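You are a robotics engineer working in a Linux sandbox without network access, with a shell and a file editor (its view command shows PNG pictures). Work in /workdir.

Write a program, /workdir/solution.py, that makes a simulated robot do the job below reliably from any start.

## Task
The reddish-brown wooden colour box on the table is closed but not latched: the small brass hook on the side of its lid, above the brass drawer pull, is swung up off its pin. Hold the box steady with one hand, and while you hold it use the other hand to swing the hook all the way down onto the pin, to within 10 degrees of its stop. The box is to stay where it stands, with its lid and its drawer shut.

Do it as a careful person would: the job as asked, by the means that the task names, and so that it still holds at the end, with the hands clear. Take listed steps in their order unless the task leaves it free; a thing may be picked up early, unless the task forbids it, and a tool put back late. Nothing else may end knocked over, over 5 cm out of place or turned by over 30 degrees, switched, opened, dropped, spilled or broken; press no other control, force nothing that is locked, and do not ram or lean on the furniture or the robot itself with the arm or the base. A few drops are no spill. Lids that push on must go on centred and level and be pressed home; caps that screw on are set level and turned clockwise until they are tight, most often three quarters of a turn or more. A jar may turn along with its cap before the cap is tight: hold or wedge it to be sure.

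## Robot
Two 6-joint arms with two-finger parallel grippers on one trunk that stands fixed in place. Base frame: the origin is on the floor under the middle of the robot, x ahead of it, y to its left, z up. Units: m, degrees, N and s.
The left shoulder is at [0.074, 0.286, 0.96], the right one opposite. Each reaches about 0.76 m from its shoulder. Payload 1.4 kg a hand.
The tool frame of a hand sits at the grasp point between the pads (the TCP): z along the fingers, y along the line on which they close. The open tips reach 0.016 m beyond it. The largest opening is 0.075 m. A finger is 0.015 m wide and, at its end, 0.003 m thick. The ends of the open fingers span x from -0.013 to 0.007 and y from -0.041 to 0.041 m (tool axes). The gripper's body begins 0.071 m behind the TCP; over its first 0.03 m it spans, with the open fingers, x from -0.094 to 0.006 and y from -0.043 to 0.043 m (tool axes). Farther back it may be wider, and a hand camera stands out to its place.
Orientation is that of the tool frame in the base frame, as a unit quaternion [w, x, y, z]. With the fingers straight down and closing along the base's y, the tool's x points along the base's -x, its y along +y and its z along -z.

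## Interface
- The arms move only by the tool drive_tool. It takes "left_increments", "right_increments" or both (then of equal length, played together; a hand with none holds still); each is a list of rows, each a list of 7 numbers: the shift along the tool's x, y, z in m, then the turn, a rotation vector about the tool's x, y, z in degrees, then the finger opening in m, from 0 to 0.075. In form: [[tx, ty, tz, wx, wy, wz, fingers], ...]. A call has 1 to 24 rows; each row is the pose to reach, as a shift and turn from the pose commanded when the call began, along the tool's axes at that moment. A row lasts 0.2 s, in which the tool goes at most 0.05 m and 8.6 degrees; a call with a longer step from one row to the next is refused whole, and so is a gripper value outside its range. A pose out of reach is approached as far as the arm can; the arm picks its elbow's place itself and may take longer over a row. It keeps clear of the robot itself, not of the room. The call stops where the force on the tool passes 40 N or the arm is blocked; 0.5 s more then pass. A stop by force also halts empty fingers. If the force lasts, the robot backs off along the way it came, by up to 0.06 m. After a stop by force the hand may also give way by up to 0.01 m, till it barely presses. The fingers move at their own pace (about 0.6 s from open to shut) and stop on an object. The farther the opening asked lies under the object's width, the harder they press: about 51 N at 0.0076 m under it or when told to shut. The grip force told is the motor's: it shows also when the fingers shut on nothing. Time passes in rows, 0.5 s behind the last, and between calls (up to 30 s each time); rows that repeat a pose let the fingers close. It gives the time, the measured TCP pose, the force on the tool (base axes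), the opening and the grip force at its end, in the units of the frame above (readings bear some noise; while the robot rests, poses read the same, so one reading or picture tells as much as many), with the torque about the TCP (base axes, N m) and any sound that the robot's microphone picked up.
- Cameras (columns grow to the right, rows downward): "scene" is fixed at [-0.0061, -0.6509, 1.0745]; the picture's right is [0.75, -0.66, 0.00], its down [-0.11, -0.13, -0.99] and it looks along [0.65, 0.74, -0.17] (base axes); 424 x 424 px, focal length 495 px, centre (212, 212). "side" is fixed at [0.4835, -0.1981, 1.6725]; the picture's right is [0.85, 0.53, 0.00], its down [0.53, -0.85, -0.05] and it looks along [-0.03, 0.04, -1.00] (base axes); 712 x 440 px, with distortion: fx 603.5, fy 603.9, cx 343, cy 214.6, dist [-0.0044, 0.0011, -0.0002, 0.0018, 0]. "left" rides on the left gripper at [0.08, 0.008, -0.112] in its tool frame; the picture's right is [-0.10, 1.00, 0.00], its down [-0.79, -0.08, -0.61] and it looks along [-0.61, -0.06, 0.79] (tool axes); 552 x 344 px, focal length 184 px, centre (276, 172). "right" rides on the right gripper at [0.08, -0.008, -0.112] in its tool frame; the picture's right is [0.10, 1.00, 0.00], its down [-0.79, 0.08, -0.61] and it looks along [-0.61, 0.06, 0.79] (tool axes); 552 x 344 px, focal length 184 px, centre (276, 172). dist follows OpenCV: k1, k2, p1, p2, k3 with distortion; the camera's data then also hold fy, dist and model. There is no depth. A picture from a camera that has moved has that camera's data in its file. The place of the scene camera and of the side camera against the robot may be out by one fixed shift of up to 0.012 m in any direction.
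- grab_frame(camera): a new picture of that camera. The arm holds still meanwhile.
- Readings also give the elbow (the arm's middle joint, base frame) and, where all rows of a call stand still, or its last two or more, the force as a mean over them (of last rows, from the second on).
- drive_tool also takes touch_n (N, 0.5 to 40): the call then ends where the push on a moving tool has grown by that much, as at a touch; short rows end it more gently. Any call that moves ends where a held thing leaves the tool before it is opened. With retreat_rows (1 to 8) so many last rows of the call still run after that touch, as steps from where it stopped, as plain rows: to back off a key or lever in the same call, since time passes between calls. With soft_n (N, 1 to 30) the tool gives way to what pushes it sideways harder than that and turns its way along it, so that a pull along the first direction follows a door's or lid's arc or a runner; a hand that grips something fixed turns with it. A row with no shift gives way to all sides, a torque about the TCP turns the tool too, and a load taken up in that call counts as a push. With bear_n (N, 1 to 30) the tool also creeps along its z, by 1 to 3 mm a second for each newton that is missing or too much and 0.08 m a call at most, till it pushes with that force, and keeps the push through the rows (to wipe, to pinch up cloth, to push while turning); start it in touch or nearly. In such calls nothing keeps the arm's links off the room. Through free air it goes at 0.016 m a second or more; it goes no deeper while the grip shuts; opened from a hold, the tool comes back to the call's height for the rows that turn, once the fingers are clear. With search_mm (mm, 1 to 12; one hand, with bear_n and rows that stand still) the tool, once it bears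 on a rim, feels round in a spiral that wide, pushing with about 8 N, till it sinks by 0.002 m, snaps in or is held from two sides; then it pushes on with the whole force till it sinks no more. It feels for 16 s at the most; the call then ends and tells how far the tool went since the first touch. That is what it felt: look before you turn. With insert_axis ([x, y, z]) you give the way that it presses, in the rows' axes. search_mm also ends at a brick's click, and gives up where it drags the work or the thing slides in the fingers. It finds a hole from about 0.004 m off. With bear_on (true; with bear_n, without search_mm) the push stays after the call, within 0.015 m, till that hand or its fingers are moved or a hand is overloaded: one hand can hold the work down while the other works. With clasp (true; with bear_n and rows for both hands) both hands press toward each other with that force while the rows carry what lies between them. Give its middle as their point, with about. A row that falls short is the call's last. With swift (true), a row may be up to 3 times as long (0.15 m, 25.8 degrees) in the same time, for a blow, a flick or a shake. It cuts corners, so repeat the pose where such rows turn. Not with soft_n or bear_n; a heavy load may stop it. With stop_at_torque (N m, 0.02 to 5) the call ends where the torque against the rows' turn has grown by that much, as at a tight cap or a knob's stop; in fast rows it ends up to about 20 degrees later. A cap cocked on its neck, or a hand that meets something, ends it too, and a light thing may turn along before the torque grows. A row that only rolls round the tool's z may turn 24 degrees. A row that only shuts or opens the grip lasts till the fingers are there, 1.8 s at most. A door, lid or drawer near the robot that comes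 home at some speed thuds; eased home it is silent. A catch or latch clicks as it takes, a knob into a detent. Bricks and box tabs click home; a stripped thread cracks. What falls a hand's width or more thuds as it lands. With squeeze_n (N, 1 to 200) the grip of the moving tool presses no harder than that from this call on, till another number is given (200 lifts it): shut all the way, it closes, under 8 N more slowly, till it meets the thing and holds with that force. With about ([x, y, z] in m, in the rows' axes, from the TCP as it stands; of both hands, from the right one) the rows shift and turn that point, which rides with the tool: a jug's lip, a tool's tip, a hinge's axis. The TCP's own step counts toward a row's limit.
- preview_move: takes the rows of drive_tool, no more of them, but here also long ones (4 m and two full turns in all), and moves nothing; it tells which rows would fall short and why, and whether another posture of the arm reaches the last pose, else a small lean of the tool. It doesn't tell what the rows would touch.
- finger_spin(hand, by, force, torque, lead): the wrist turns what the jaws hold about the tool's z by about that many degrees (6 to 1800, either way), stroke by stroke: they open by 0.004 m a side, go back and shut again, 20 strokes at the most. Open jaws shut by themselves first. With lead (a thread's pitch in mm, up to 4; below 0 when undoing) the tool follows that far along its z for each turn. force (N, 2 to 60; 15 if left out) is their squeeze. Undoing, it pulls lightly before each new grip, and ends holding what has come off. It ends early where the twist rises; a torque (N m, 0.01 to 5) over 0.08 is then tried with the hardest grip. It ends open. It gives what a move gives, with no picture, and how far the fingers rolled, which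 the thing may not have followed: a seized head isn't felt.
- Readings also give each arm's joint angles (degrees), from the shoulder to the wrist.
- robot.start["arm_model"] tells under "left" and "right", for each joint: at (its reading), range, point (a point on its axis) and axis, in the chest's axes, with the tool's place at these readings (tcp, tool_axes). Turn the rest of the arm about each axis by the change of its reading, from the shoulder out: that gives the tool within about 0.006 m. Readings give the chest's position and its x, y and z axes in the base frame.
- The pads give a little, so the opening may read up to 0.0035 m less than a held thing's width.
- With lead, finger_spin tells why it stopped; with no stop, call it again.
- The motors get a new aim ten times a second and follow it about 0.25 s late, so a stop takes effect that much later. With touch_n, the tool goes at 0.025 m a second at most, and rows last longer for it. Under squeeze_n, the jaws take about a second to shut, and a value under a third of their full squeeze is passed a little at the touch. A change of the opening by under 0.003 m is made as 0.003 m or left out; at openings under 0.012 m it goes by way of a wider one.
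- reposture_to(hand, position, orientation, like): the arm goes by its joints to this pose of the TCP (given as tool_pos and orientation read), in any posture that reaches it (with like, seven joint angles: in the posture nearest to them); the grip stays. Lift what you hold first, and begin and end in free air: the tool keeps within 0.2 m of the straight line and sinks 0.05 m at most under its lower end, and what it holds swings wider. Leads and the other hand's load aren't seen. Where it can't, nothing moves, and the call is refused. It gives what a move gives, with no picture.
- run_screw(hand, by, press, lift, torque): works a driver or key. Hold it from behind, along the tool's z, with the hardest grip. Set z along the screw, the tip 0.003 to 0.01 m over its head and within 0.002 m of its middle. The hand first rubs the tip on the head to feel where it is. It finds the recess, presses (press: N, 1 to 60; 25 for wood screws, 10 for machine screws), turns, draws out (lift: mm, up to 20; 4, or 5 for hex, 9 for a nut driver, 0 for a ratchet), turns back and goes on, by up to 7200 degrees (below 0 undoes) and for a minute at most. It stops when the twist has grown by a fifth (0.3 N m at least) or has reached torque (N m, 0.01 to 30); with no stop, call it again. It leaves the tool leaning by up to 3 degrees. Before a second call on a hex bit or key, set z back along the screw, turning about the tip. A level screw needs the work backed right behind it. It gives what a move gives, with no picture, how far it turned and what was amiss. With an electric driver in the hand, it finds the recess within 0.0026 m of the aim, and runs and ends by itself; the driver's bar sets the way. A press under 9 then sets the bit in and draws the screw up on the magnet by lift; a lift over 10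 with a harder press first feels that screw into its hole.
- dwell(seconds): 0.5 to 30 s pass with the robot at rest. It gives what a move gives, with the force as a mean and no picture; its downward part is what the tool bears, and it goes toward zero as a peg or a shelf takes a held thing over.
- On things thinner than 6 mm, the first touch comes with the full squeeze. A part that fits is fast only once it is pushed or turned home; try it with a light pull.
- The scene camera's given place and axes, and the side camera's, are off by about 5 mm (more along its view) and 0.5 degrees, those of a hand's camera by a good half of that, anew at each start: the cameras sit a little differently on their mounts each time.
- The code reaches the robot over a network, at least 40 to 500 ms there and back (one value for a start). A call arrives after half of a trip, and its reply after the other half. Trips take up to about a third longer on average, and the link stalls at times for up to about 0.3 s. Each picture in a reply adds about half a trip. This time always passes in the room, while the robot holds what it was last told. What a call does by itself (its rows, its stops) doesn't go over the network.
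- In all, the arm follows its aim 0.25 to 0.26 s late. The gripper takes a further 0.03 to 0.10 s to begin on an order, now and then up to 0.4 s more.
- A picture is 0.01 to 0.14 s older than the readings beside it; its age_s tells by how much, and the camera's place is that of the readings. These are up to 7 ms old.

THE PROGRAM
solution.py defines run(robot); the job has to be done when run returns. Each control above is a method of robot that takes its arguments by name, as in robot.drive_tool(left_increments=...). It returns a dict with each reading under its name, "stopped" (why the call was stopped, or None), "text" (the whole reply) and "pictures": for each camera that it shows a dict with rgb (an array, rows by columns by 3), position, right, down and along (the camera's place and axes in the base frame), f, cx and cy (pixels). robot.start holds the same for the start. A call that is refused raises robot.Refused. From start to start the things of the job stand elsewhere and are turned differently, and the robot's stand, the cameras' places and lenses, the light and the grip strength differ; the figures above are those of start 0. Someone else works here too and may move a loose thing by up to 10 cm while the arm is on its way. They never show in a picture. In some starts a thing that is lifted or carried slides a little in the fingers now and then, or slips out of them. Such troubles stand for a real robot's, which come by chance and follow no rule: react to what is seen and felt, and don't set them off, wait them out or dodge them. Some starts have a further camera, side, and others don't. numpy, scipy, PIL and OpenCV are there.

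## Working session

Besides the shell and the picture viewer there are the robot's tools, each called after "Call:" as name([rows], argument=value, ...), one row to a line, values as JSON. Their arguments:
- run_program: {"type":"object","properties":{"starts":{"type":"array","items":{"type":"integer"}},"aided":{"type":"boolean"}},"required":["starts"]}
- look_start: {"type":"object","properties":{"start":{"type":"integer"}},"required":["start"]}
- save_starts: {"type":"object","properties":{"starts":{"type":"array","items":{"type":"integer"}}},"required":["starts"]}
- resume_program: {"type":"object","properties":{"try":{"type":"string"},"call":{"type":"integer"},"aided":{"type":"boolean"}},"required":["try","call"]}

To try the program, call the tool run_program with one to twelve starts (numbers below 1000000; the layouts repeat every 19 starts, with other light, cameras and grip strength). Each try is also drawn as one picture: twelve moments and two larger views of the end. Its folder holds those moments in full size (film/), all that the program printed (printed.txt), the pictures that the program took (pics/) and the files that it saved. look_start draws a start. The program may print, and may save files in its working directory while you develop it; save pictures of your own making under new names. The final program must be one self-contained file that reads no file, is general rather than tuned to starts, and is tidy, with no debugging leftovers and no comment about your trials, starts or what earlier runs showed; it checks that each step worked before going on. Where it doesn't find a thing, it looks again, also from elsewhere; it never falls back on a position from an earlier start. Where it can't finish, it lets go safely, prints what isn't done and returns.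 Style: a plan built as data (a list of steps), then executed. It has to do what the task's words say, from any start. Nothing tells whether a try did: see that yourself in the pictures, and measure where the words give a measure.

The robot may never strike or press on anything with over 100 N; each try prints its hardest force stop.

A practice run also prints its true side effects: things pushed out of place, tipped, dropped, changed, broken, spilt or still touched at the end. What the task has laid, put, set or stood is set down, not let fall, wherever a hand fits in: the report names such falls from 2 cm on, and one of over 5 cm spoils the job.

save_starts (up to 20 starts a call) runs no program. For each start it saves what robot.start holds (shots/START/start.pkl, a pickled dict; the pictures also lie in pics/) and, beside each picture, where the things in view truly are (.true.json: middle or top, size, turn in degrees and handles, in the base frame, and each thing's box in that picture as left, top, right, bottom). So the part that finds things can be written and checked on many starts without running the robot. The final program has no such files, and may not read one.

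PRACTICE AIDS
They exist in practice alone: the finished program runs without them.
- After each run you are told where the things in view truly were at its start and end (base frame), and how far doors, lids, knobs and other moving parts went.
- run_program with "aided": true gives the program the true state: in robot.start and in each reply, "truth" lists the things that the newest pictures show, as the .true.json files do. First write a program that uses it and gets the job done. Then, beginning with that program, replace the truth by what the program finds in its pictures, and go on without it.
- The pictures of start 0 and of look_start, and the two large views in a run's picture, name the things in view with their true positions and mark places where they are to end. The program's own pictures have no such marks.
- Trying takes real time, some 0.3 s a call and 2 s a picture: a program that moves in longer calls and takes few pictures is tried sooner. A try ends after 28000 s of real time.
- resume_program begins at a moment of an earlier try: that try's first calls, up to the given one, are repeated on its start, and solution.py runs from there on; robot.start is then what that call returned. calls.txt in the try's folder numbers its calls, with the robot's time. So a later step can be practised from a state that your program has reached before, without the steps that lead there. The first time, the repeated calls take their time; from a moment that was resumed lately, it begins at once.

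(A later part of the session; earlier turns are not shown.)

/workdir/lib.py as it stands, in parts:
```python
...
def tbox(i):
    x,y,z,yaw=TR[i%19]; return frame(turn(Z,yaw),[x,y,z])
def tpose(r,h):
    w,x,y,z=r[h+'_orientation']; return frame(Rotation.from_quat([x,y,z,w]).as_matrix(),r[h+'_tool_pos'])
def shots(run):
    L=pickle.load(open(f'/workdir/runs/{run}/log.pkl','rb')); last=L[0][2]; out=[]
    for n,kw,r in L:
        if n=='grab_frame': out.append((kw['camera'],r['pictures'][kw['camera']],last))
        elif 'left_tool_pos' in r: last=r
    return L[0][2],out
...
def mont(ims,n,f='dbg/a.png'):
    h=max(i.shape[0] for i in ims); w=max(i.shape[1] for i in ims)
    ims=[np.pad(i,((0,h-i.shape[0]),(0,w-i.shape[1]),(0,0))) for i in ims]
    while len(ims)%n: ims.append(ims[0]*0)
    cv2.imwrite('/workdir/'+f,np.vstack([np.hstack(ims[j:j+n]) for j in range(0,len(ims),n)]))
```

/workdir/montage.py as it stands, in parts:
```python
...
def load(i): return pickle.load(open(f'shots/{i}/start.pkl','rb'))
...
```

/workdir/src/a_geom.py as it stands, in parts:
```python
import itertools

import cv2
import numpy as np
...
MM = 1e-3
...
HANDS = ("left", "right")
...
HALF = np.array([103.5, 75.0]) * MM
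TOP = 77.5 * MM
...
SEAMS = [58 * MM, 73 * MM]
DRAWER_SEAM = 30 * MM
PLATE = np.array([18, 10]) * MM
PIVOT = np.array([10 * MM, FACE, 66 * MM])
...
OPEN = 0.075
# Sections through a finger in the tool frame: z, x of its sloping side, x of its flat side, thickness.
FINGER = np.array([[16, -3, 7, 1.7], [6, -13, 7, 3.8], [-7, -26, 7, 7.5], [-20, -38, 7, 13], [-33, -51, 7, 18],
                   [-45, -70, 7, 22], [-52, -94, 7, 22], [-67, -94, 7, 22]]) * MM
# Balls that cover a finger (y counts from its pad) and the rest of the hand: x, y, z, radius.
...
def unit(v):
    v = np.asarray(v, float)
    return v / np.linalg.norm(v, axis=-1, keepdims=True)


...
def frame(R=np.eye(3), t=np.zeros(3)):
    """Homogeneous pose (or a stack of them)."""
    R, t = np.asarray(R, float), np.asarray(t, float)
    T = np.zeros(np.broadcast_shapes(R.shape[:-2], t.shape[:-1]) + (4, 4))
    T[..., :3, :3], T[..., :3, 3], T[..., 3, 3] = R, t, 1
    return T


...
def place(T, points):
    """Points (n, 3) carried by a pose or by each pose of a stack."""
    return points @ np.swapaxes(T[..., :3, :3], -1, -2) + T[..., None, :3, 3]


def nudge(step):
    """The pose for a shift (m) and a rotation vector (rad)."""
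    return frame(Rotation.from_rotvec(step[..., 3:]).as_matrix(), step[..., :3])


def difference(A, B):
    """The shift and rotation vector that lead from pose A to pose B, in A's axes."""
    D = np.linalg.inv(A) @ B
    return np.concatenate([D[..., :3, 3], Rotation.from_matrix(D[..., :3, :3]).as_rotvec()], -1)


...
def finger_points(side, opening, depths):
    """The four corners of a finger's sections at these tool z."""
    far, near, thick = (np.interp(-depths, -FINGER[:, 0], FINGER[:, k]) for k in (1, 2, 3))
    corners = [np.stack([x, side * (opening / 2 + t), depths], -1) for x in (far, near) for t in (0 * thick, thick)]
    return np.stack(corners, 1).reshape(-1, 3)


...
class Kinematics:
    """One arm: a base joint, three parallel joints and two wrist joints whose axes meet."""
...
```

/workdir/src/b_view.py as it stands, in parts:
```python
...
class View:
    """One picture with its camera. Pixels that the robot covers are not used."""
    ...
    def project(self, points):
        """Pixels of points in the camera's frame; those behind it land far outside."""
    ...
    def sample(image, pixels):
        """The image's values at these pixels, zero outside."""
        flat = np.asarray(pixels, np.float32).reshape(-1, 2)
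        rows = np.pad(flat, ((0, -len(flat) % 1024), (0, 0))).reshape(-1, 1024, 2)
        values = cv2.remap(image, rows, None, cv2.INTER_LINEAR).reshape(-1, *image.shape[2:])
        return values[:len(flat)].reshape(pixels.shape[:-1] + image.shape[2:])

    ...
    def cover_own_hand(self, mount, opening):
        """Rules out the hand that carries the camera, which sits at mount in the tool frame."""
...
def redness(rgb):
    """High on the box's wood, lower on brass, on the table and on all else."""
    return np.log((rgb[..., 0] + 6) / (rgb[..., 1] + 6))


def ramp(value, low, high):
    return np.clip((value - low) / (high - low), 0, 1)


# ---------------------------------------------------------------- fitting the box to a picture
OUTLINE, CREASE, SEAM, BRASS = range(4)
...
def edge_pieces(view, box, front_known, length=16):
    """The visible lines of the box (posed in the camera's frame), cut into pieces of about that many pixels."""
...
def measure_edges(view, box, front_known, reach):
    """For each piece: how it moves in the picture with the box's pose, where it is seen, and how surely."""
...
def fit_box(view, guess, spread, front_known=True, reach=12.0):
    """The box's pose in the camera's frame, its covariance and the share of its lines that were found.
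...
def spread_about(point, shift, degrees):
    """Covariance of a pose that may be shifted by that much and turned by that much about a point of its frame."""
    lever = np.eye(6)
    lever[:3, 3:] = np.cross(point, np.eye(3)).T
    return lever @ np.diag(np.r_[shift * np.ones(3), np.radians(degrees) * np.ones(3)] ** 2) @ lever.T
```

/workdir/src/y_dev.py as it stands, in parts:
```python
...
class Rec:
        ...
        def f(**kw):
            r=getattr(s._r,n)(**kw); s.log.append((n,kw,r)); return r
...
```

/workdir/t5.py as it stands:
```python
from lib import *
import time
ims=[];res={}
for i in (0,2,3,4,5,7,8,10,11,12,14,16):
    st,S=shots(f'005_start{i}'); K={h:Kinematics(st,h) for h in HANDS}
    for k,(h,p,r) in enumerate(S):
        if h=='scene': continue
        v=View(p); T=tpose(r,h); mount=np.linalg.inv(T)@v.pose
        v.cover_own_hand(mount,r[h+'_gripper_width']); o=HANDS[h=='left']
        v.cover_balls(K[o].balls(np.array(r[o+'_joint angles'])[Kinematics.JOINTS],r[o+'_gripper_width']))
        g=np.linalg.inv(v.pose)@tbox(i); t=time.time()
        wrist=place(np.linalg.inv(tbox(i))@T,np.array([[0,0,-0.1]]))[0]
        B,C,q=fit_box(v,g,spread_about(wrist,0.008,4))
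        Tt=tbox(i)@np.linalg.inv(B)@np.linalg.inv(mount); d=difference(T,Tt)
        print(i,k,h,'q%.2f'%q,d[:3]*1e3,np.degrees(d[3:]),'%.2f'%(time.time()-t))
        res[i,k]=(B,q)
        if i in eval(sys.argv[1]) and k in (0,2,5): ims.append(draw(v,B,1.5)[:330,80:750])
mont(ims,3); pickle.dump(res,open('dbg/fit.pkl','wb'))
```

View /workdir/dbg/a.png

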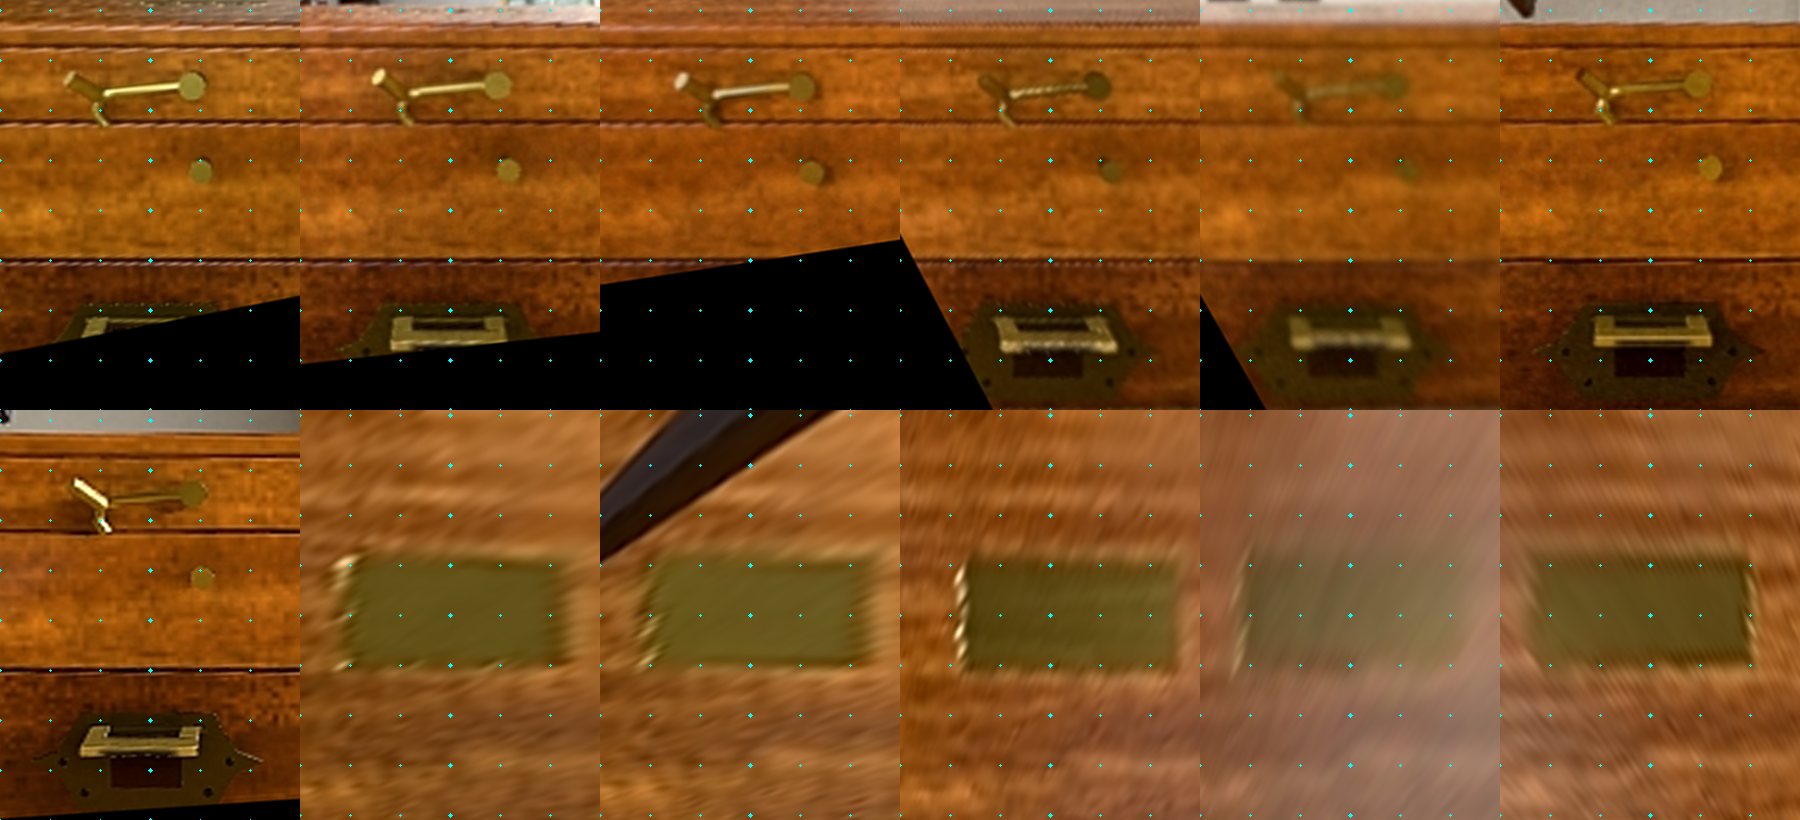

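```bash
cd /workdir; sed -i 's/PLATE = np.array(\[18, 10\])/PLATE = np.array([22, 11])/' src/a_geom.py; python t5.py 0,3,7,12 >/dev/null; cat > t7.py <<'E'
from lib import *
import lib
res=pickle.load(open('dbg/fit.pkl','rb'))
names=['halfy','top','s58','s73','s30','px','py','pz','bev_out','bev_crease','vert_in','bottom_z','bottom_in','drawer_y','bias_out']
H=np.zeros((len(names),)*2); g=np.zeros(len(names)); E=[]
for i in (0,2,3,4,5,7,8,10,11,12,14,16):
    st,S=shots(f'005_start{i}'); K={h:Kinematics(st,h) for h in HANDS}
    for k,(h,p,r) in enumerate(S):
        if h=='scene' or res[i,k][1]<0.55: continue
        v=View(p); T=tpose(r,h); v.cover_own_hand(np.linalg.inv(T)@v.pose,r[h+'_gripper_width']); B=res[i,k][0]
        a,b,out,kinds=edge_pieces(v,B,True); mid=(a+b)/2
        slope,seen,trust,kk=measure_edges(v,B,True,1.0); c,n=DEBUG[:2]
        allc=v.project(place(B,mid)); idx=[np.linalg.norm(allc-x,axis=1).argmin() for x in c]; mid=mid[idx]; dirs=unit(b-a)[idx]
        J=np.zeros((len(mid),len(names)))
        for j,(m,d,kd,s) in enumerate(zip(mid,dirs,kk,slope[:,:3]*MM)):
            inward=-np.r_[np.sign(m[:2])*(abs(abs(m[:2])-HALF)<1e-6),0]
            J[j,0]=-s[1]*inward[1]
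            if kd==BRASS:
                J[j,7]=s[2]; J[j,1]=s[2]
                if abs(d[1])>.5: J[j,5]=s[0]*np.sign(m[0])
                else: J[j,6]=s[1]*np.sign(m[1])
            elif kd==SEAM: J[j,{58:2,73:3,30:4}[round(m[2]*1e3)]]=s[2]
            elif abs(m[2]-TOP)<1e-6: J[j,1]=s[2]; J[j,8 if kd==OUTLINE else 9]=s@(inward-Z)
            elif m[2]<1e-6: J[j,11]=s[2]; J[j,12]=s@inward; J[j,13]=-s[1]*(inward[1]>0)
            else: J[j,10]=s@inward
            if kd==OUTLINE: J[j,14]=1
        w=trust/(0.3**2+seen**2); A=np.hstack([slope,J]); N=(A.T*w)@A; rr=A.T@(w*seen)
        N[:6,:6]+=np.diag([1e4]*3+[400]*3)
        Pi=np.linalg.inv(N[:6,:6]); H+=N[6:,6:]-N[6:,:6]@Pi@N[:6,6:]; g+=rr[6:]-N[6:,:6]@Pi@rr[:6]
        E+=[(kd,s,t) for kd,s,t in zip(kk,seen,trust)]
H+=np.eye(len(names))*1
x=np.linalg.solve(H,g)
for n,a,s in zip(names,x,np.sqrt(np.diag(np.linalg.inv(H)))): print(n,'%.2f +- %.2f'%(a,s))
E=np.array(E)
for k in range(4):
    e=E[(E[:,0]==k)]; gd=e[e[:,2]>.4]; print(k,len(e),len(gd),np.median(abs(gd[:,1]))*1.48)
E
python t7.py; python -c "
import json;print([t for t in json.load(open('shots/0/pics/000_side.true.json'))['things'] if 'box' in t['name'] or 'lid' in t['name'] or 'hook' in t['name']])"
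```

```text
halfy 0.01 +- 0.09
top 0.06 +- 0.43
s58 -0.09 +- 0.43
s73 -0.03 +- 0.43
s30 -0.01 +- 0.43
px 0.08 +- 0.08
py -0.05 +- 0.08
pz 0.08 +- 0.08
bev_out 0.16 +- 0.07
bev_crease 0.04 +- 0.04
vert_in -0.07 +- 0.08
bottom_z 0.10 +- 0.43
bottom_in -0.34 +- 0.11
drawer_y -0.20 +- 0.08
bias_out -0.01 +- 0.08
0 1562 1494 0.19072965532541275
1 731 654 0.3007994118332863
2 1682 1182 0.2371855929493904
3 260 248 0.40297299981117246
[{'name': 'mahogany colour box', 'centre': [0.572, -0.139, 0.789], 'size': [0.207, 0.154, 0.058], 'yaw': -52.0, 'tilt': 0, 'foot_top_z': [0.76, 0.818], 'box': [361, 179, 379, 322]}, {'name': 'brass hook', 'centre': [0.51, -0.182, 0.825], 'handles': [[0.504, -0.178, 0.827]], 'moves': 'turns', 'axis': [0.78, 0.62, 0.0], 'pivot': [0.519, -0.193, 0.826], 'now': 80.0, 'shut_open': [0.0, 80.0], 'box': [364, 240, 371, 258]}, {'name': 'colour box lid', 'centre': [0.574, -0.138, 0.832], 'handles': [[0.49, -0.153, 0.83]], 'moves': 'turns', 'axis': [-0.62, 0.78, 0.0], 'pivot': [0.634, -0.091, 0.818], 'now': -0.0, 'shut_open': [0.0, 100.0], 'box': [361, 164, 488, 324]}, {'name': 'colour box drawer', 'centre': [0.56, -0.149, 0.771], 'handles': [[0.509, -0.189, 0.779]], 'moves': 'slides', 'axis': [-0.78, -0.62, 0.0], 'now': 0.0, 'shut_open': [0.0, 0.11], 'box': [361, 179, 378, 320]}]
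```

```bash
cd /workdir; cat > t8.py <<'E'
from lib import *
for i in (8,4):
    st,S=shots(f'006_start{i}'); K={h:Kinematics(st,h) for h in HANDS}; D=np.eye(4); first=True; q0=None
    for k,(h,p,r) in enumerate(S):
        v=View(p); T=tpose(r,h); mount=np.linalg.inv(T)@v.pose
        v.cover_own_hand(mount,r[h+'_gripper_width'])
        g=np.linalg.inv(T@D@mount)@tbox(i)
        wrist=place(np.linalg.inv(tbox(i))@T,np.array([[0,0,-0.1]]))[0]
        B,C,q=fit_box(v,g,spread_about(wrist,0.008,4))
        Tt=tbox(i)@np.linalg.inv(B)@np.linalg.inv(mount); D=np.linalg.inv(T)@Tt; d=difference(T,Tt)
        tip=place(np.linalg.inv(tbox(i))@Tt,np.array([[0,0,0.016]]))[0]; tr=place(np.linalg.inv(tbox(i))@T,np.array([[0,0,0.016]]))[0]
        J=np.hstack([-np.eye(3),np.cross(np.eye(3),tip).T*-1]); sd=np.sqrt(np.diag(J@C@J.T))
        qq=np.array(r[h+'_joint angles'])[Kinematics.JOINTS]; q0=qq if q0 is None else q0
        print(i,k,h,'q%.2f'%q,'tip',(tip*1e3).round(1),'err',((tip-tr)*1e3).round(1),'sd',sd*1e3,np.degrees(d[3:]),(qq-q0).round(1))
E
python t8.py
```

```text
8 0 right q0.66 tip [   3.7 -106.6   70.8] err [ 1.6 -2.5  3.6] sd [0.47 0.32 0.4 ] [1.03 0.77 0.8 ] [0. 0. 0. 0. 0. 0.]
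8 1 right q0.59 tip [   6.7 -112.1   73.7] err [ 1.7 -2.9  3.1] sd [0.46 0.32 0.44] [0.88 0.91 0.92] [ 0.1 -0.8 -0.1  2.4  0.   0. ]
8 2 right q0.60 tip [   3.  -106.5   73.7] err [ 1.6 -2.6  4.4] sd [0.51 0.32 0.41] [0.93 0.8  0.89] [ 0.1 -0.3  0.1  0.   0.   0.1]
8 3 right q0.61 tip [   2.5 -106.    52.5] err [ 1.5 -2.8  4.1] sd [0.47 0.33 0.33] [0.87 0.78 0.82] [ 0.1  2.1  0.9 -3.2  0.   0.1]
8 4 right q0.58 tip [   5.7 -111.9   53.4] err [ 1.7 -2.9  3.2] sd [0.45 0.34 0.36] [0.79 0.83 0.75] [ 0.2  1.5  0.8 -0.8  0.   0.1]
8 5 right q0.64 tip [  20.3 -111.    59.1] err [-1.3 -3.8  3.4] sd [0.27 0.4  0.46] [0.9  0.81 0.65] [-1.6 -0.6  3.9 -2.7 -0.1 -1.7]
8 6 right q0.66 tip [   5.2 -107.3   69.7] err [ 1.8 -2.6  3.7] sd [0.45 0.32 0.4 ] [0.94 0.85 0.81] [ 0.  -0.3  0.9 -0.9  0.  -0.3]
8 7 right q0.59 tip [ -14.6 -107.3   69.7] err [ 2.  -2.9  4. ] sd [0.95 0.48 0.46] [1.   0.75 0.72] [ 1.9  2.1 -3.8  2.3  0.8  1.7]
8 8 right q0.63 tip [   1.7 -111.    58.9] err [-1.  -3.7  3.7] sd [0.55 0.32 0.35] [0.84 0.8  0.71] [ 0.4  1.5 -0.1  0.   0.7  0.2]
8 9 right q0.61 tip [   7.3 -128.2   58.6] err [ 2.1 -2.6  3.1] sd [0.55 0.37 0.42] [0.91 0.8  0.68] [ 1.2 -1.9  5.8 -2.   0.7  0.9]
8 10 right q0.65 tip [  -0.4 -110.1   70.5] err [-1.4 -4.   4. ] sd [0.58 0.33 0.38] [0.96 0.76 0.71] [ 0.4 -0.2  0.9 -0.9  0.7  0.2]
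8 11 right q0.69 tip [  0.5 -89.8  70.7] err [-1.2 -4.1  3.6] sd [0.46 0.27 0.33] [1.01 0.68 0.52] [-0.8  3.4 -5.8  1.8  0.3 -1. ]
8 12 right q0.61 tip [   6.3 -108.7   57.7] err [ 1.5 -2.7  3.2] sd [0.44 0.33 0.38] [0.8  0.98 0.85] [ 0.   1.6 -0.2  0.1  0.3 -0.2]
4 0 right q0.63 tip [   8.8 -106.5   72.7] err [ 2.5 -1.5  3.2] sd [0.48 0.32 0.29] [-0.99 -1.42 -0.5 ] [0. 0. 0. 0. 0. 0.]
4 1 right q0.58 tip [   5.3 -108.4   74. ] err [ 2.9 -1.4  2.2] sd [0.33 0.36 0.35] [-1.06 -1.08 -0.64] [ 0.  -0.1 -1.1  2.6  0.   0. ]
4 2 right q0.65 tip [   9.4 -107.    72.1] err [ 3.6 -1.3  3.3] sd [0.54 0.32 0.29] [-1.11 -1.16 -0.68] [0.  0.  0.  0.2 0.  0. ]
4 3 right q0.80 tip [   9.  -107.    53.6] err [ 3.  -1.3  3.5] sd [0.14 0.31 0.21] [-0.79 -1.32 -0.65] [ 0.   1.5  1.7 -3.3  0.   0. ]
4 4 right q0.68 tip [   4.  -108.6   52.2] err [ 3.5 -0.8  1.8] sd [0.13 0.33 0.22] [-1.38 -0.31 -1.01] [ 0.   1.5  1.2 -1.   0.   0. ]
4 5 right q0.61 tip [  27.9 -105.8   70.2] err [ 2.6 -1.4  3.3] sd [1.28 0.39 0.3 ] [-0.95 -1.41 -0.4 ] [-0.7  4.8 -8.6  4.  -0.3 -0.1]
4 6 right q0.76 tip [   8.2 -112.7   57.2] err [ 4.5 -3.9  2.5] sd [0.24 0.35 0.24] [-0.9  -1.39 -0.32] [-0.3  1.3  0.7 -0.8 -0.3  0. ]
4 7 right q0.58 tip [ -12.8 -112.2   58.3] err [ 4.  -4.2  2.7] sd [0.19 0.34 0.25] [-0.88 -1.82 -0.2 ] [ 0.5 -3.   8.8 -5.  -0.3  0.8]
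4 8 right q0.65 tip [   6.7 -104.6   71.3] err [ 2.7 -1.4  3.6] sd [0.37 0.31 0.28] [-1.13 -1.22 -0.61] [ 0.2 -0.5  1.6 -1.6 -0.3  0.8]
4 9 right q0.67 tip [  10.3 -124.9   65. ] err [ 3.6 -1.3  3. ] sd [0.46 0.41 0.29] [-1.1  -1.15 -0.58] [-2.  -0.6  2.9 -1.5 -1.  -1.3]
4 10 right q0.68 tip [   8.9 -110.8   70.6] err [ 4.7 -3.9  3.5] sd [0.59 0.41 0.3 ] [-0.99 -1.44 -0.42] [-0.3 -0.4  1.6 -1.3 -0.8  0.1]
4 11 right q0.58 tip [  8.5 -91.3  70.8] err [ 4.7 -4.   3.5] sd [0.51 0.29 0.27] [-0.99 -1.4  -0.46] [ 1.8  1.  -0.9 -1.2  0.3  2.1]
4 12 right q0.66 tip [   9.3 -106.5   63.7] err [ 2.9 -1.5  3.1] sd [0.4  0.35 0.27] [-0.97 -1.5  -0.42] [ 0.   0.8  0.6 -1.3  0.   0.7]
```

```bash
cd /workdir; cat > t9.py <<'E'
from lib import *
ims=[]
def ov(i,k,run='005',box=(180,125,380,250),sc=4.5):
    st,S=shots(f'{run}_start{i}'); h,p,r=S[k]; v=View(p); T=tpose(r,h); mount=np.linalg.inv(T)@v.pose
    x0,y0,x1,y1=box
    im=cv2.resize((255*(v.rgb/255)**0.55).astype(np.uint8)[y0:y1,x0:x1,::-1],None,fx=sc,fy=sc,interpolation=cv2.INTER_CUBIC)
    for side in (-1,1):
        P=finger_points(side,r[h+'_gripper_width'],FINGER[:6,0]).reshape(-1,4,3)
        for c in range(4):
            px=(v.project(place(np.linalg.inv(mount),P[:,c]))-[x0,y0]+.5)*sc
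            cv2.polylines(im,[np.round(px*16).astype(np.int32)],False,[(0,0,255),(0,255,255),(0,255,0),(255,100,0)][c],1,cv2.LINE_AA,4)
    print(i,k,h,r[h+'_gripper_width'],mount[:3,3]*1e3,v.focal)
    return im
mont([ov(3,0),ov(14,1),ov(10,0),ov(10,5)],2)
E
python t9.py
```

```text
3 0 left 0.0749 [  79.91    8.11 -111.73] [183.8 183.8]
14 1 right 0.075 [  78.65   -8.75 -111.38] [183.8 183.8]
10 0 left 0.0749 [  80.4     8.35 -111.95] [183.8 183.8]
10 5 right 0.0 [  80.91   -7.4  -113.09] [183.8 183.8]
```

View /workdir/dbg/a.png

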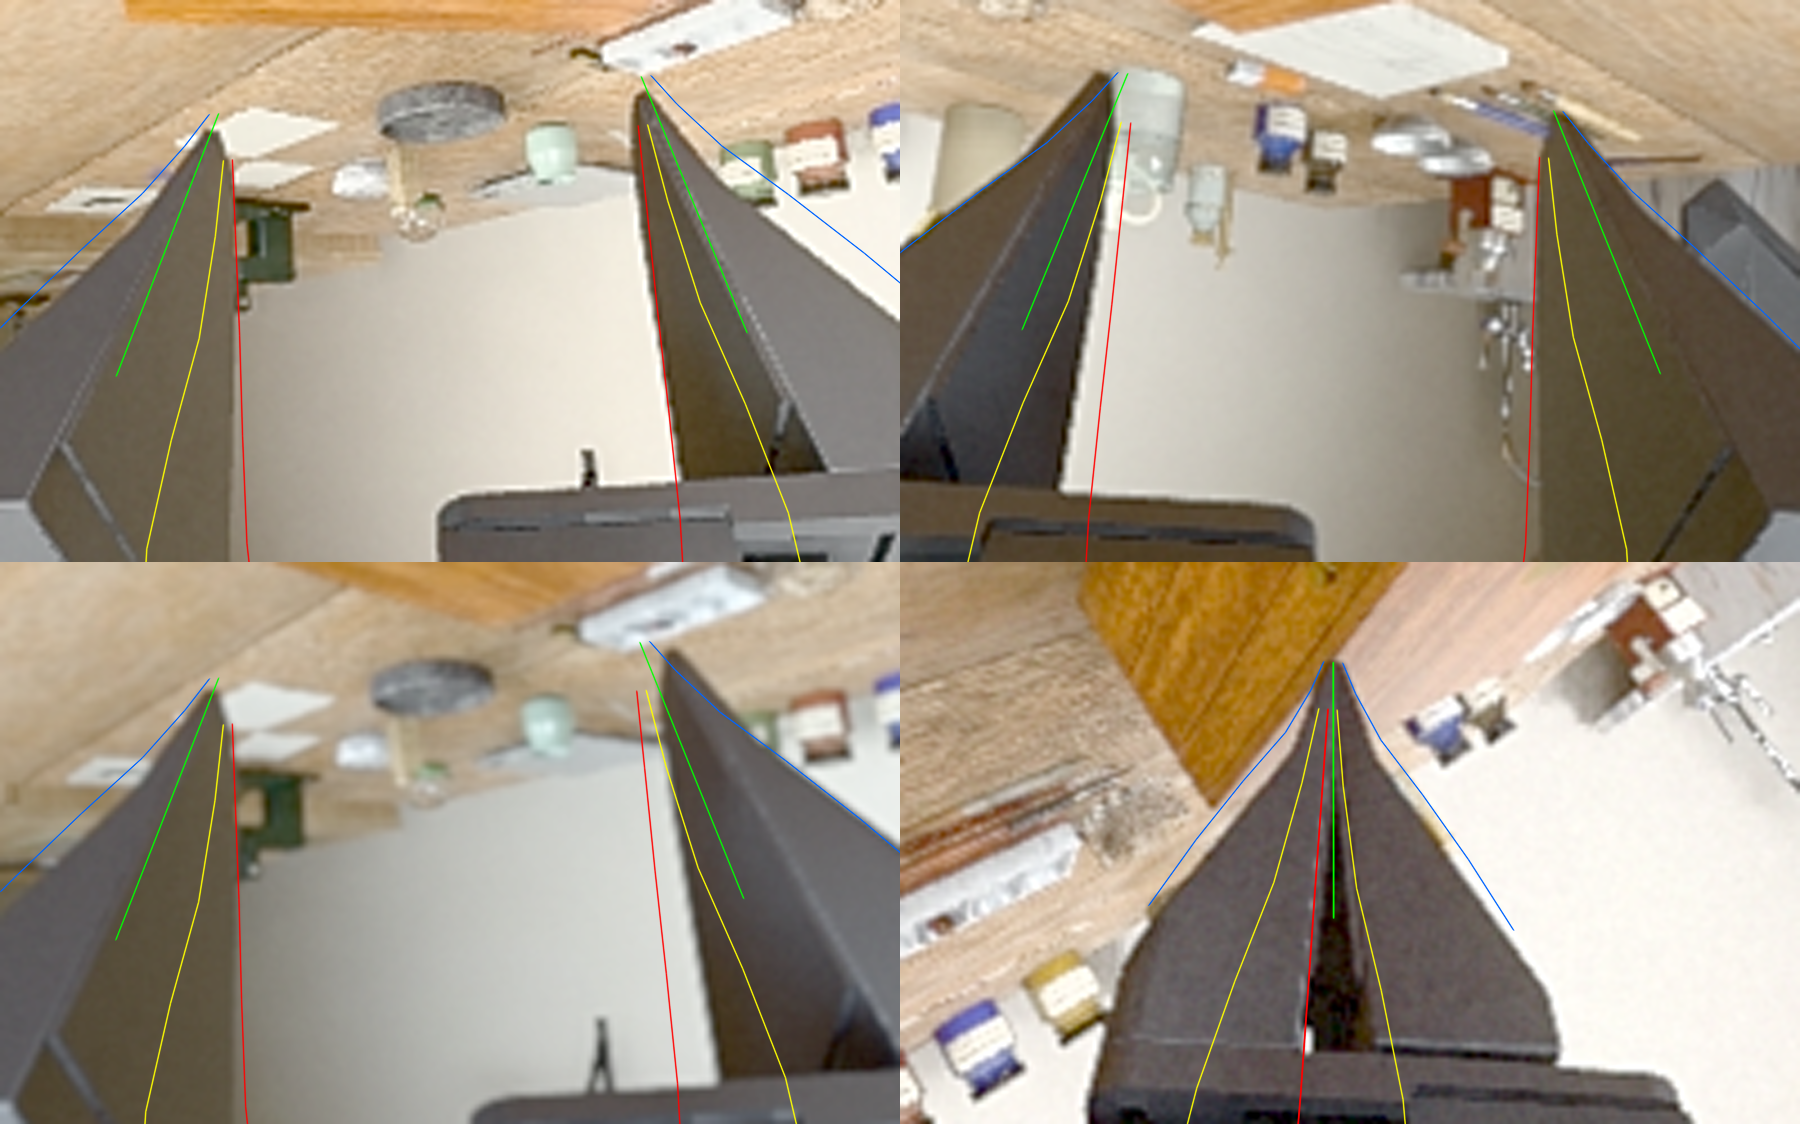

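```bash
cd /workdir; python - <<'E'
s=open('src/b_view.py').read()
i=s.index('# ---------------------------------------------------------------- fitting the box')
s=s[:i]+'''# ---------------------------------------------------------------- fitting lines to a picture
OUTLINE, CREASE, SEAM, BRASS, DARK = range(5)


def box_lines(eye, front_known=True):
    """The lines of the box that show from this point of its frame: ends, a direction away from the wood, kind."""
    size, middle = np.r_[HALF, TOP / 2], TOP / 2 * Z
    faces = [sign * axis for axis in (X, Y, Z) for sign in (-1, 1)]

    def shows(face, least=0.0):
        return unit(eye - middle - face * size) @ face > least

    def line(centre, half, out, kind):
        return centre - half, centre + half, out, kind

    lines = []
    for a, b in itertools.permutations(faces, 2):
        along = np.cross(a, b)
        if along.any() and shows(a) and not (shows(b) and along.sum() < 0):
            lines.append(line(middle + (a + b) * size, along * size, b, CREASE if shows(b) else OUTLINE))
    for face in faces[:4]:
        along = np.cross(face, Z)
        if shows(face, 0.15):
            heights = SEAMS + ([DRAWER_SEAM] if front_known and face[1] < 0 else [])
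            lines += [line(face * size * [1, 1, 0] + z * Z, 0.95 * along * size, Z, SEAM) for z in heights]
        if shows(Z, 0.2):
            lines.append(line(TOP * Z + face * PLATE, along * PLATE, -face, BRASS))
    return lines


def finger_lines(opening):
    """The outlines of the fingers as the hand's camera sees them, in the tool frame."""
    lines = []
    for side in (-1, 1):
        corners = finger_points(side, opening, FINGER[:5, 0]).reshape(-1, 4, 3)
        for corner, out in [(3, side * Y)] + [(0, -side * Y)] * (opening > 0.02):
            lines += [(p, q, out, DARK) for p, q in zip(corners[:, corner], corners[1:, corner])]
        if opening < 0.02:
            lines.append((corners[0, 3] * [1, -1, 1], corners[0, 3], Z, DARK))
    return lines


def edge_pieces(view, pose, lines, length=16):
    """The lines of a thing with this pose in the camera's frame, cut into pieces of about that many pixels."""
    pieces, size = [], np.array(view.free.shape[::-1])
    for p, q, out, kind in lines:
        pixels = view.project(place(pose, np.linspace(p, q, 200)))
        inside = np.flatnonzero(((pixels > 1) & (pixels < size - 2)).all(1))
        run = np.linalg.norm(pixels[inside] - pixels[inside[:1]], axis=1)
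        if len(run) and run[-1] > (2 if kind == DARK else 7):
            trim = min(2, run[-1] / 4)
            cuts = np.linspace(trim, run[-1] - trim, max(1, round(run[-1] / length)) + 1)
            ends = p + np.outer(np.interp(cuts, run, inside) / 199, q - p)
            pieces += [(a, b, out, kind) for a, b in zip(ends, ends[1:])]
    return [np.array(column) for column in zip(*pieces)]


def edge_evidence(profiles, kinds):
    """How much each place along colour profiles (half-pixel steps, inside first) looks like its kind of line."""
    def at(values, shift):
        return values[:, np.clip(np.arange(values.shape[1]) + shift, 0, values.shape[1] - 1)]

    light, red = profiles.sum(-1) / 3 + 10, redness(profiles)
    step = np.linalg.norm(at(profiles, 1) - at(profiles, -1), axis=-1) / np.mean([at(light, k) for k in (-4, 4)], 0)
    drop = np.mean([at(red, -k) - at(red, k) for k in (3, 5, 7)], 0)
    valley = np.minimum(at(light, -3), at(light, 3)) / light - 1
    rise = at(light, 4) / at(light, -3)
    return np.choose(kinds[:, None], [step * (0.15 + ramp(drop, 0.05, 0.3)) / 0.15,
                                      step / 0.3,
                                      np.maximum(valley, 0) / 0.12,
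                                      step * ramp(drop, 0.05, 0.2) / 0.15,
                                      step * ramp(rise, 1.1, 1.6) * ramp(at(light, -3), 110, 70) / 0.4])


def measure_edges(view, pose, lines, reach):
    """For each piece of line: how it moves in the picture with the pose, how far off it is seen, and how surely."""
    found = edge_pieces(view, pose, [line for line in lines if reach < 4 or line[3] not in (CREASE, SEAM)])
    if not found:
        return np.zeros((0, 6)), np.zeros(0), np.zeros(0)
    a, b, out, kinds = found
    middle = (a + b) / 2
    first, last, centre, outside = (view.project(place(pose, p)) for p in (a, b, middle, middle + 1e-4 * out))
    normal = unit((last - first) @ [[0, 1], [-1, 0]])
    normal *= np.where((normal * (outside - centre)).sum(1, keepdims=True) < 0, -1, 1)
    moved = view.project(place(pose @ nudge(1e-5 * np.eye(6)), middle))
    slope = np.einsum("kni,ni->nk", moved - centre, normal) / 1e-5
    offsets = np.arange(-round(5 * reach + 8), round(5 * reach + 8) + 1) / 2
    pixels = np.linspace(first, last, 12, axis=1)[:, None] + offsets[:, None, None] * normal[:, None, None]
    usable = minimum_filter1d(view.sample(view.free, pixels).min(-1), 5) > 0.99
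    evidence = edge_evidence(view.sample(view.rgb, pixels).mean(2), kinds) * usable
    peak = (evidence >= np.roll(evidence, 1, 1)) & (evidence > np.roll(evidence, -1, 1))
    odds = peak * np.minimum(evidence, 2) ** 2 * np.exp(-0.5 * (offsets / reach) ** 2)
    rows, best = np.arange(len(a)), np.clip(odds.argmax(1), 1, len(offsets) - 2)
    before, top, after = (evidence[rows, best + k] for k in (-1, 0, 1))
    seen = offsets[best] + np.clip((after - before) / (4 * (2 * top - before - after) + 1e-9), -0.25, 0.25)
    trust = odds[rows, best] / (odds.sum(1) + 0.25)
    keep = usable[:, len(offsets) // 2]
    DEBUG[:] = [centre[keep], normal[keep], middle[keep], kinds[keep]]
    return slope[keep], seen[keep], trust[keep]
DEBUG=[]

Fit = namedtuple("Fit", "pose information hits pieces cost")


def fit_lines(view, lines_from, guess, spread, reach, start=np.zeros(6)):
    """The pose of a thing in the camera's frame that lays its lines on the picture's.

    spread is the covariance of the guess, for a shift and turn in the thing's own axes."""
    pose, firmness = guess @ nudge(start), np.linalg.inv(spread)
    for reach in np.r_[np.geomspace(reach, 1.0, 3 + round(2.5 * np.log(reach))), 1.0]:
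        slope, seen, trust = measure_edges(view, pose, lines_from(np.linalg.inv(pose)[:3, 3]), reach)
        pull, step, noise = difference(pose, guess), np.zeros(6), max(0.5, reach / 3)
        for _ in range(4):
            weight = trust / (noise ** 2 + (seen - slope @ step) ** 2)
            information = (slope.T * weight) @ slope
            step = np.linalg.solve(firmness + information, firmness @ pull + slope.T @ (weight * seen))
        pose = pose @ nudge(step)
    hits = np.sum((trust > 0.4) & (abs(seen - slope @ step) < 1))
    DEBUG.extend([seen - slope @ step, trust, trust])
    return Fit(pose, information, hits, len(seen), (pull - step) @ firmness @ (pull - step))


def spread_about(point, shift, degrees):
    """Covariance of a pose that may be shifted by that much and turned by that much about a point of its frame."""
    lever = np.eye(6)
    lever[:3, 3:] = np.cross(point, np.eye(3)).T
    return lever @ np.diag(np.r_[shift * np.ones(3), np.radians(degrees) * np.ones(3)] ** 2) @ lever.T
'''
open('src/b_view.py','w').write(s)
s=open('src/a_geom.py').read()
s=s.replace("import itertools\n","import itertools\nfrom collections import namedtuple\n")
s=s.replace("PLATE = np.array([22, 11])","PLATE = np.array([22, 11, 0])")
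s=s.replace('''x of its flat side, thickness.
FINGER = np.array([[16, -3, 7, 1.7], [6, -13, 7, 3.8], [-7, -26, 7, 7.5], [-20, -38, 7, 13], [-33, -51, 7, 18],
                   [-45, -70, 7, 22], [-52, -94, 7, 22], [-67, -94, 7, 22]]) * MM''','''x of its flat side, y of its inner and of its
# outer side, counted from the pad.
FINGER = np.array([[16, -3, 7, 0, 1.7], [6, -13, 7, 0, 3.2], [-7, -26, 7, 0, 7.0], [-20, -38, 7, 0.5, 13],
                   [-33, -51, 7, 1, 18], [-45, -70, 7, 2, 22], [-52, -94, 7, 2, 22], [-67, -94, 7, 2, 22]]) * MM''')
s=s.replace('''    far, near, thick = (np.interp(-depths, -FINGER[:, 0], FINGER[:, k]) for k in (1, 2, 3))
    corners = [np.stack([x, side * (opening / 2 + t), depths], -1) for x in (far, near) for t in (0 * thick, thick)]''','''    far, near, inner, outer = (np.interp(-depths, -FINGER[:, 0], FINGER[:, k]) for k in (1, 2, 3, 4))
    corners = [np.stack([x, side * (opening / 2 + y), depths], -1) for x in (far, near) for y in (inner, outer)]''')
open('src/a_geom.py','w').write(s)
E
cat > t10.py <<'E'
from lib import *
data={}
for i in (0,2,3,4,5,7,8,10,11,12,14,16):
    st,S=shots(f'005_start{i}')
    for h,p,r in [(h,st['pictures'][h],st) for h in HANDS]+S:
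        if h!='scene': data.setdefault((i,h),[]).append((View(p),tpose(r,h),r[h+'_gripper_width']))
pose={}
for it in range(4):
    n=11; H=np.zeros((n,n)); g=np.zeros(n); out=[]
    for key,L in data.items():
        v,T,op=L[0]; G=np.linalg.inv(v.pose)@T; cam=np.linalg.inv(G)[:3,3]
        Sp=spread_about(cam,0.0035,0.35); F=np.linalg.inv(Sp)
        fits=[fit_lines(v,lambda e:finger_lines(op),pose.get(key,G),Sp,5 if it==0 else 2) for v,T,op in L]
        I=sum(f.information for f in fits)+F; P=G@nudge(np.linalg.solve(I,sum((f.information+F*0)@difference(G,f.pose) for f in fits))); pose[key]=P
        N=np.zeros((6+n,)*2); rr=np.zeros(6+n); N[:6,:6]=F; rr[:6]=F@difference(P,G)
        for v,T,op in L:
            slope,seen,trust=measure_edges(v,P,finger_lines(op),1.0); c,nn,mid,kk=DEBUG[:4]; J=np.zeros((len(mid),n))
            for j,(m,s) in enumerate(zip(mid,slope[:,:3]*MM)):
                wz=np.array([np.interp(-m[2],-FINGER[:5,0],e) for e in np.eye(5)])
                if m[2]>0.0159: J[j,10]=s[2]
                elif m[0]>0.006: J[j,5:10]=wz*s[1]*np.sign(m[1])
                else: J[j,:5]=wz*s[1]*np.sign(m[1])
            w=trust/(0.3**2+seen**2); A=np.hstack([slope,J]); N+=(A.T*w)@A; rr+=A.T@(w*seen)
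        Pi=np.linalg.inv(N[:6,:6]); H+=N[6:,6:]-N[6:,:6]@Pi@N[:6,6:]; g+=rr[6:]-N[6:,:6]@Pi@rr[:6]
        d=difference(np.linalg.inv(G),np.linalg.inv(P)); out.append(np.r_[d[:3]*1e3,np.degrees(d[3:])])
        if it==3: print(key,out[-1],[f'{f.hits}/{f.pieces}' for f in fits],np.array([np.linalg.norm(place(f.pose,np.array([[2e-3,0,.016]]))-place(P,np.array([[2e-3,0,.016]])))*1e3 for f in fits]).round(1))
    H+=np.eye(n)*0.3; H[0,0]+=100; H[1,1]+=100; x=np.linalg.solve(H,g); FINGER[:5,3]+=x[:5]*MM; FINGER[:5,4]+=x[5:10]*MM
    print(x,np.mean(out,0),np.std(out,0))
print(FINGER*1e3)
E
python t10.py
```

```text
[-0.12 -0.05  0.7   0.83  1.66 -1.15  0.36 -3.86 -3.52 -3.03 -3.35] [-0.85 -3.96  4.43 -0.12  0.07 -0.02] [2.18 1.88 2.9  0.33 0.45 0.22]
[-0.13 -0.22 -0.18  0.02 -0.14 -1.58  0.66  0.09 -0.7  -0.57  0.  ] [-0.6  -0.34  1.73 -0.02 -0.03  0.05] [2.02 1.87 3.03 0.23 0.16 0.12]
[-0.08 -0.11 -0.09 -0.03 -0.09  0.01 -0.47  0.44  0.19 -0.16 -0.8 ] [-0.56  0.21  1.79  0.03 -0.05  0.04] [2.03 1.85 3.05 0.09 0.14 0.11]
(0, 'left') [-3.39 -2.42  1.38  0.09 -0.07  0.05] ['17/18', '18/18'] [0.2 0.3]
(0, 'right') [-3.06  3.71  6.49 -0.04 -0.18  0.07] ['13/18', '18/18', '11/18', '18/18', '8/10', '6/10'] [0.2 0.  0.1 0.1 0.1 0.2]
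(2, 'left') [-0.82 -2.01  1.22  0.08 -0.05 -0.13] ['13/18', '17/18'] [0.4 0.3]
(2, 'right') [ 1.84 -0.23 -1.05  0.13 -0.01 -0.  ] ['10/17', '17/17', '17/17', '16/17', '6/10', '4/10'] [0.5 0.1 0.2 0.2 0.2 0.3]
(3, 'left') [ 0.2  -0.05 -1.15  0.    0.05 -0.05] ['9/17', '16/17'] [0.3 0.1]
(3, 'right') [4.91 0.83 5.86 0.03 0.06 0.08] ['9/18', '17/18', '16/18', '18/18', '8/10', '8/10'] [0.8 0.4 1.  0.1 1.3 1.6]
(4, 'left') [-0.76  0.65  5.27  0.04  0.08  0.27] ['11/18', '18/18'] [0.2 0.2]
(4, 'right') [-0.36  2.8   6.29 -0.09 -0.37  0.17] ['12/18', '18/18', '13/18', '16/18', '8/10', '8/10'] [0.2 0.1 0.2 0.4 0.5 0.3]
(5, 'left') [-2.33 -0.53 -1.83  0.01 -0.09 -0.12] ['14/17', '16/17'] [0.1 0.1]
(5, 'right') [-0.4  -0.05 -2.6  -0.01 -0.14  0.09] ['14/17', '14/17', '15/17', '15/17', '7/10', '7/10'] [0.4 0.1 0.2 0.2 0.2 0.2]
(7, 'left') [ 2.27 -0.75  1.5   0.06  0.07 -0.08] ['16/18', '17/18'] [0.4 0.4]
(7, 'right') [ 0.4  -2.22 -1.75 -0.07 -0.28  0.13] ['13/17', '17/17', '15/17', '13/17', '8/10', '8/10'] [0.4 0.1 0.2 0.3 0.6 0.7]
(8, 'left') [-3.07  1.99  3.3  -0.02 -0.06  0.01] ['12/18', '18/18'] [0.2 0.2]
(8, 'right') [-0.85 -3.08  0.45  0.18 -0.1   0.04] ['13/18', '14/18', '17/18'] [0.4 0.4 0.2]
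(10, 'left') [-2.1  -0.76  8.59  0.03 -0.01  0.07] ['13/20', '19/20'] [0.1 0.2]
(10, 'right') [ 1.28  2.13  3.28 -0.02 -0.17  0.  ] ['14/18', '18/18', '15/18', '18/18', '8/10', '8/10'] [0.4 0.  0.1 0.2 0.2 0.4]
(11, 'left') [-0.84  1.49  0.41 -0.02 -0.05 -0.19] ['12/17', '18/18'] [0.4 0.3]
(11, 'right') [-4.75 -0.33  3.76  0.1  -0.1   0.22] ['17/18', '18/18', '11/18'] [0.1 0.2 0.4]
(12, 'left') [0.47 0.89 2.65 0.01 0.04 0.04] ['13/18', '17/18'] [0.4 0.3]
(12, 'right') [-0.38  1.37  1.68 -0.01 -0.36  0.13] ['16/18', '16/18', '13/18', '18/18', '8/10', '8/10'] [0.2 0.3 0.5 0.1 0.3 0.2]
(14, 'left') [-0.88  2.34  1.44 -0.05  0.16  0.14] ['16/18', '18/18', '13/18', '18/18', '8/10', '7/10'] [0.4 0.1 0.4 0.1 0.4 0.2]
(14, 'right') [ 0.31  0.39  6.6   0.06 -0.02  0.05] ['13/20', '20/20'] [0.1 0.1]
(16, 'left') [ 1.13 -3.89 -0.13  0.18  0.34 -0.1 ] ['14/18', '18/18', '17/18', '18/18', '8/10', '8/10'] [0.4 0.3 0.2 0.3 0.2 0.4]
(16, 'right') [-1.92  0.42 -1.05 -0.04 -0.04  0.15] ['11/17', '15/17'] [0.1 0.1]
[-0.08 -0.1  -0.08 -0.07 -0.09  0.29  0.07  0.08  0.35 -0.03 -0.3 ] [-0.55  0.11  2.11  0.03 -0.05  0.04] [2.03 1.85 3.06 0.07 0.15 0.11]
[[ 16.    -3.     7.    -0.42  -0.73]
 [  6.   -13.     7.    -0.49   3.82]
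 [ -7.   -26.     7.     0.35   3.74]
 [-20.   -38.     7.     1.25   9.32]
 [-33.   -51.     7.     2.34  14.21]
 [-45.   -70.     7.     2.    22.  ]
 [-52.   -94.     7.     2.    22.  ]
 [-67.   -94.     7.     2.    22.  ]]
```

```bash
cd /workdir; cat >> t10.py <<'E'
ims=[]
for key,k in (((10,'right'),5),((14,'left'),5),((10,'right'),1),((3,'left'),1)):
    v,T,op=data[key][k]; x0,y0,x1,y1=(245,135,315,205) if op<0.02 else (205,130,275,200); sc=9
    im=cv2.resize((255*(v.rgb/255)**0.55).astype(np.uint8)[y0:y1,x0:x1,::-1],None,fx=sc,fy=sc,interpolation=cv2.INTER_CUBIC)
    for p,q,o,kk in finger_lines(op):
        px=(v.project(place(pose[key],np.array([p,q])))-[x0,y0]+.5)*sc
        cv2.polylines(im,[np.round(px*16).astype(np.int32)],False,(0,255,0),1,cv2.LINE_AA,4); cv2.circle(im,tuple(px[0].astype(int)),2,(0,0,255),-1)
    ims.append(im[:,:460] if op>0.02 else im[:,90:550])
mont(ims,4)
E
python t10.py >/dev/null
```

```text
(no output)
```

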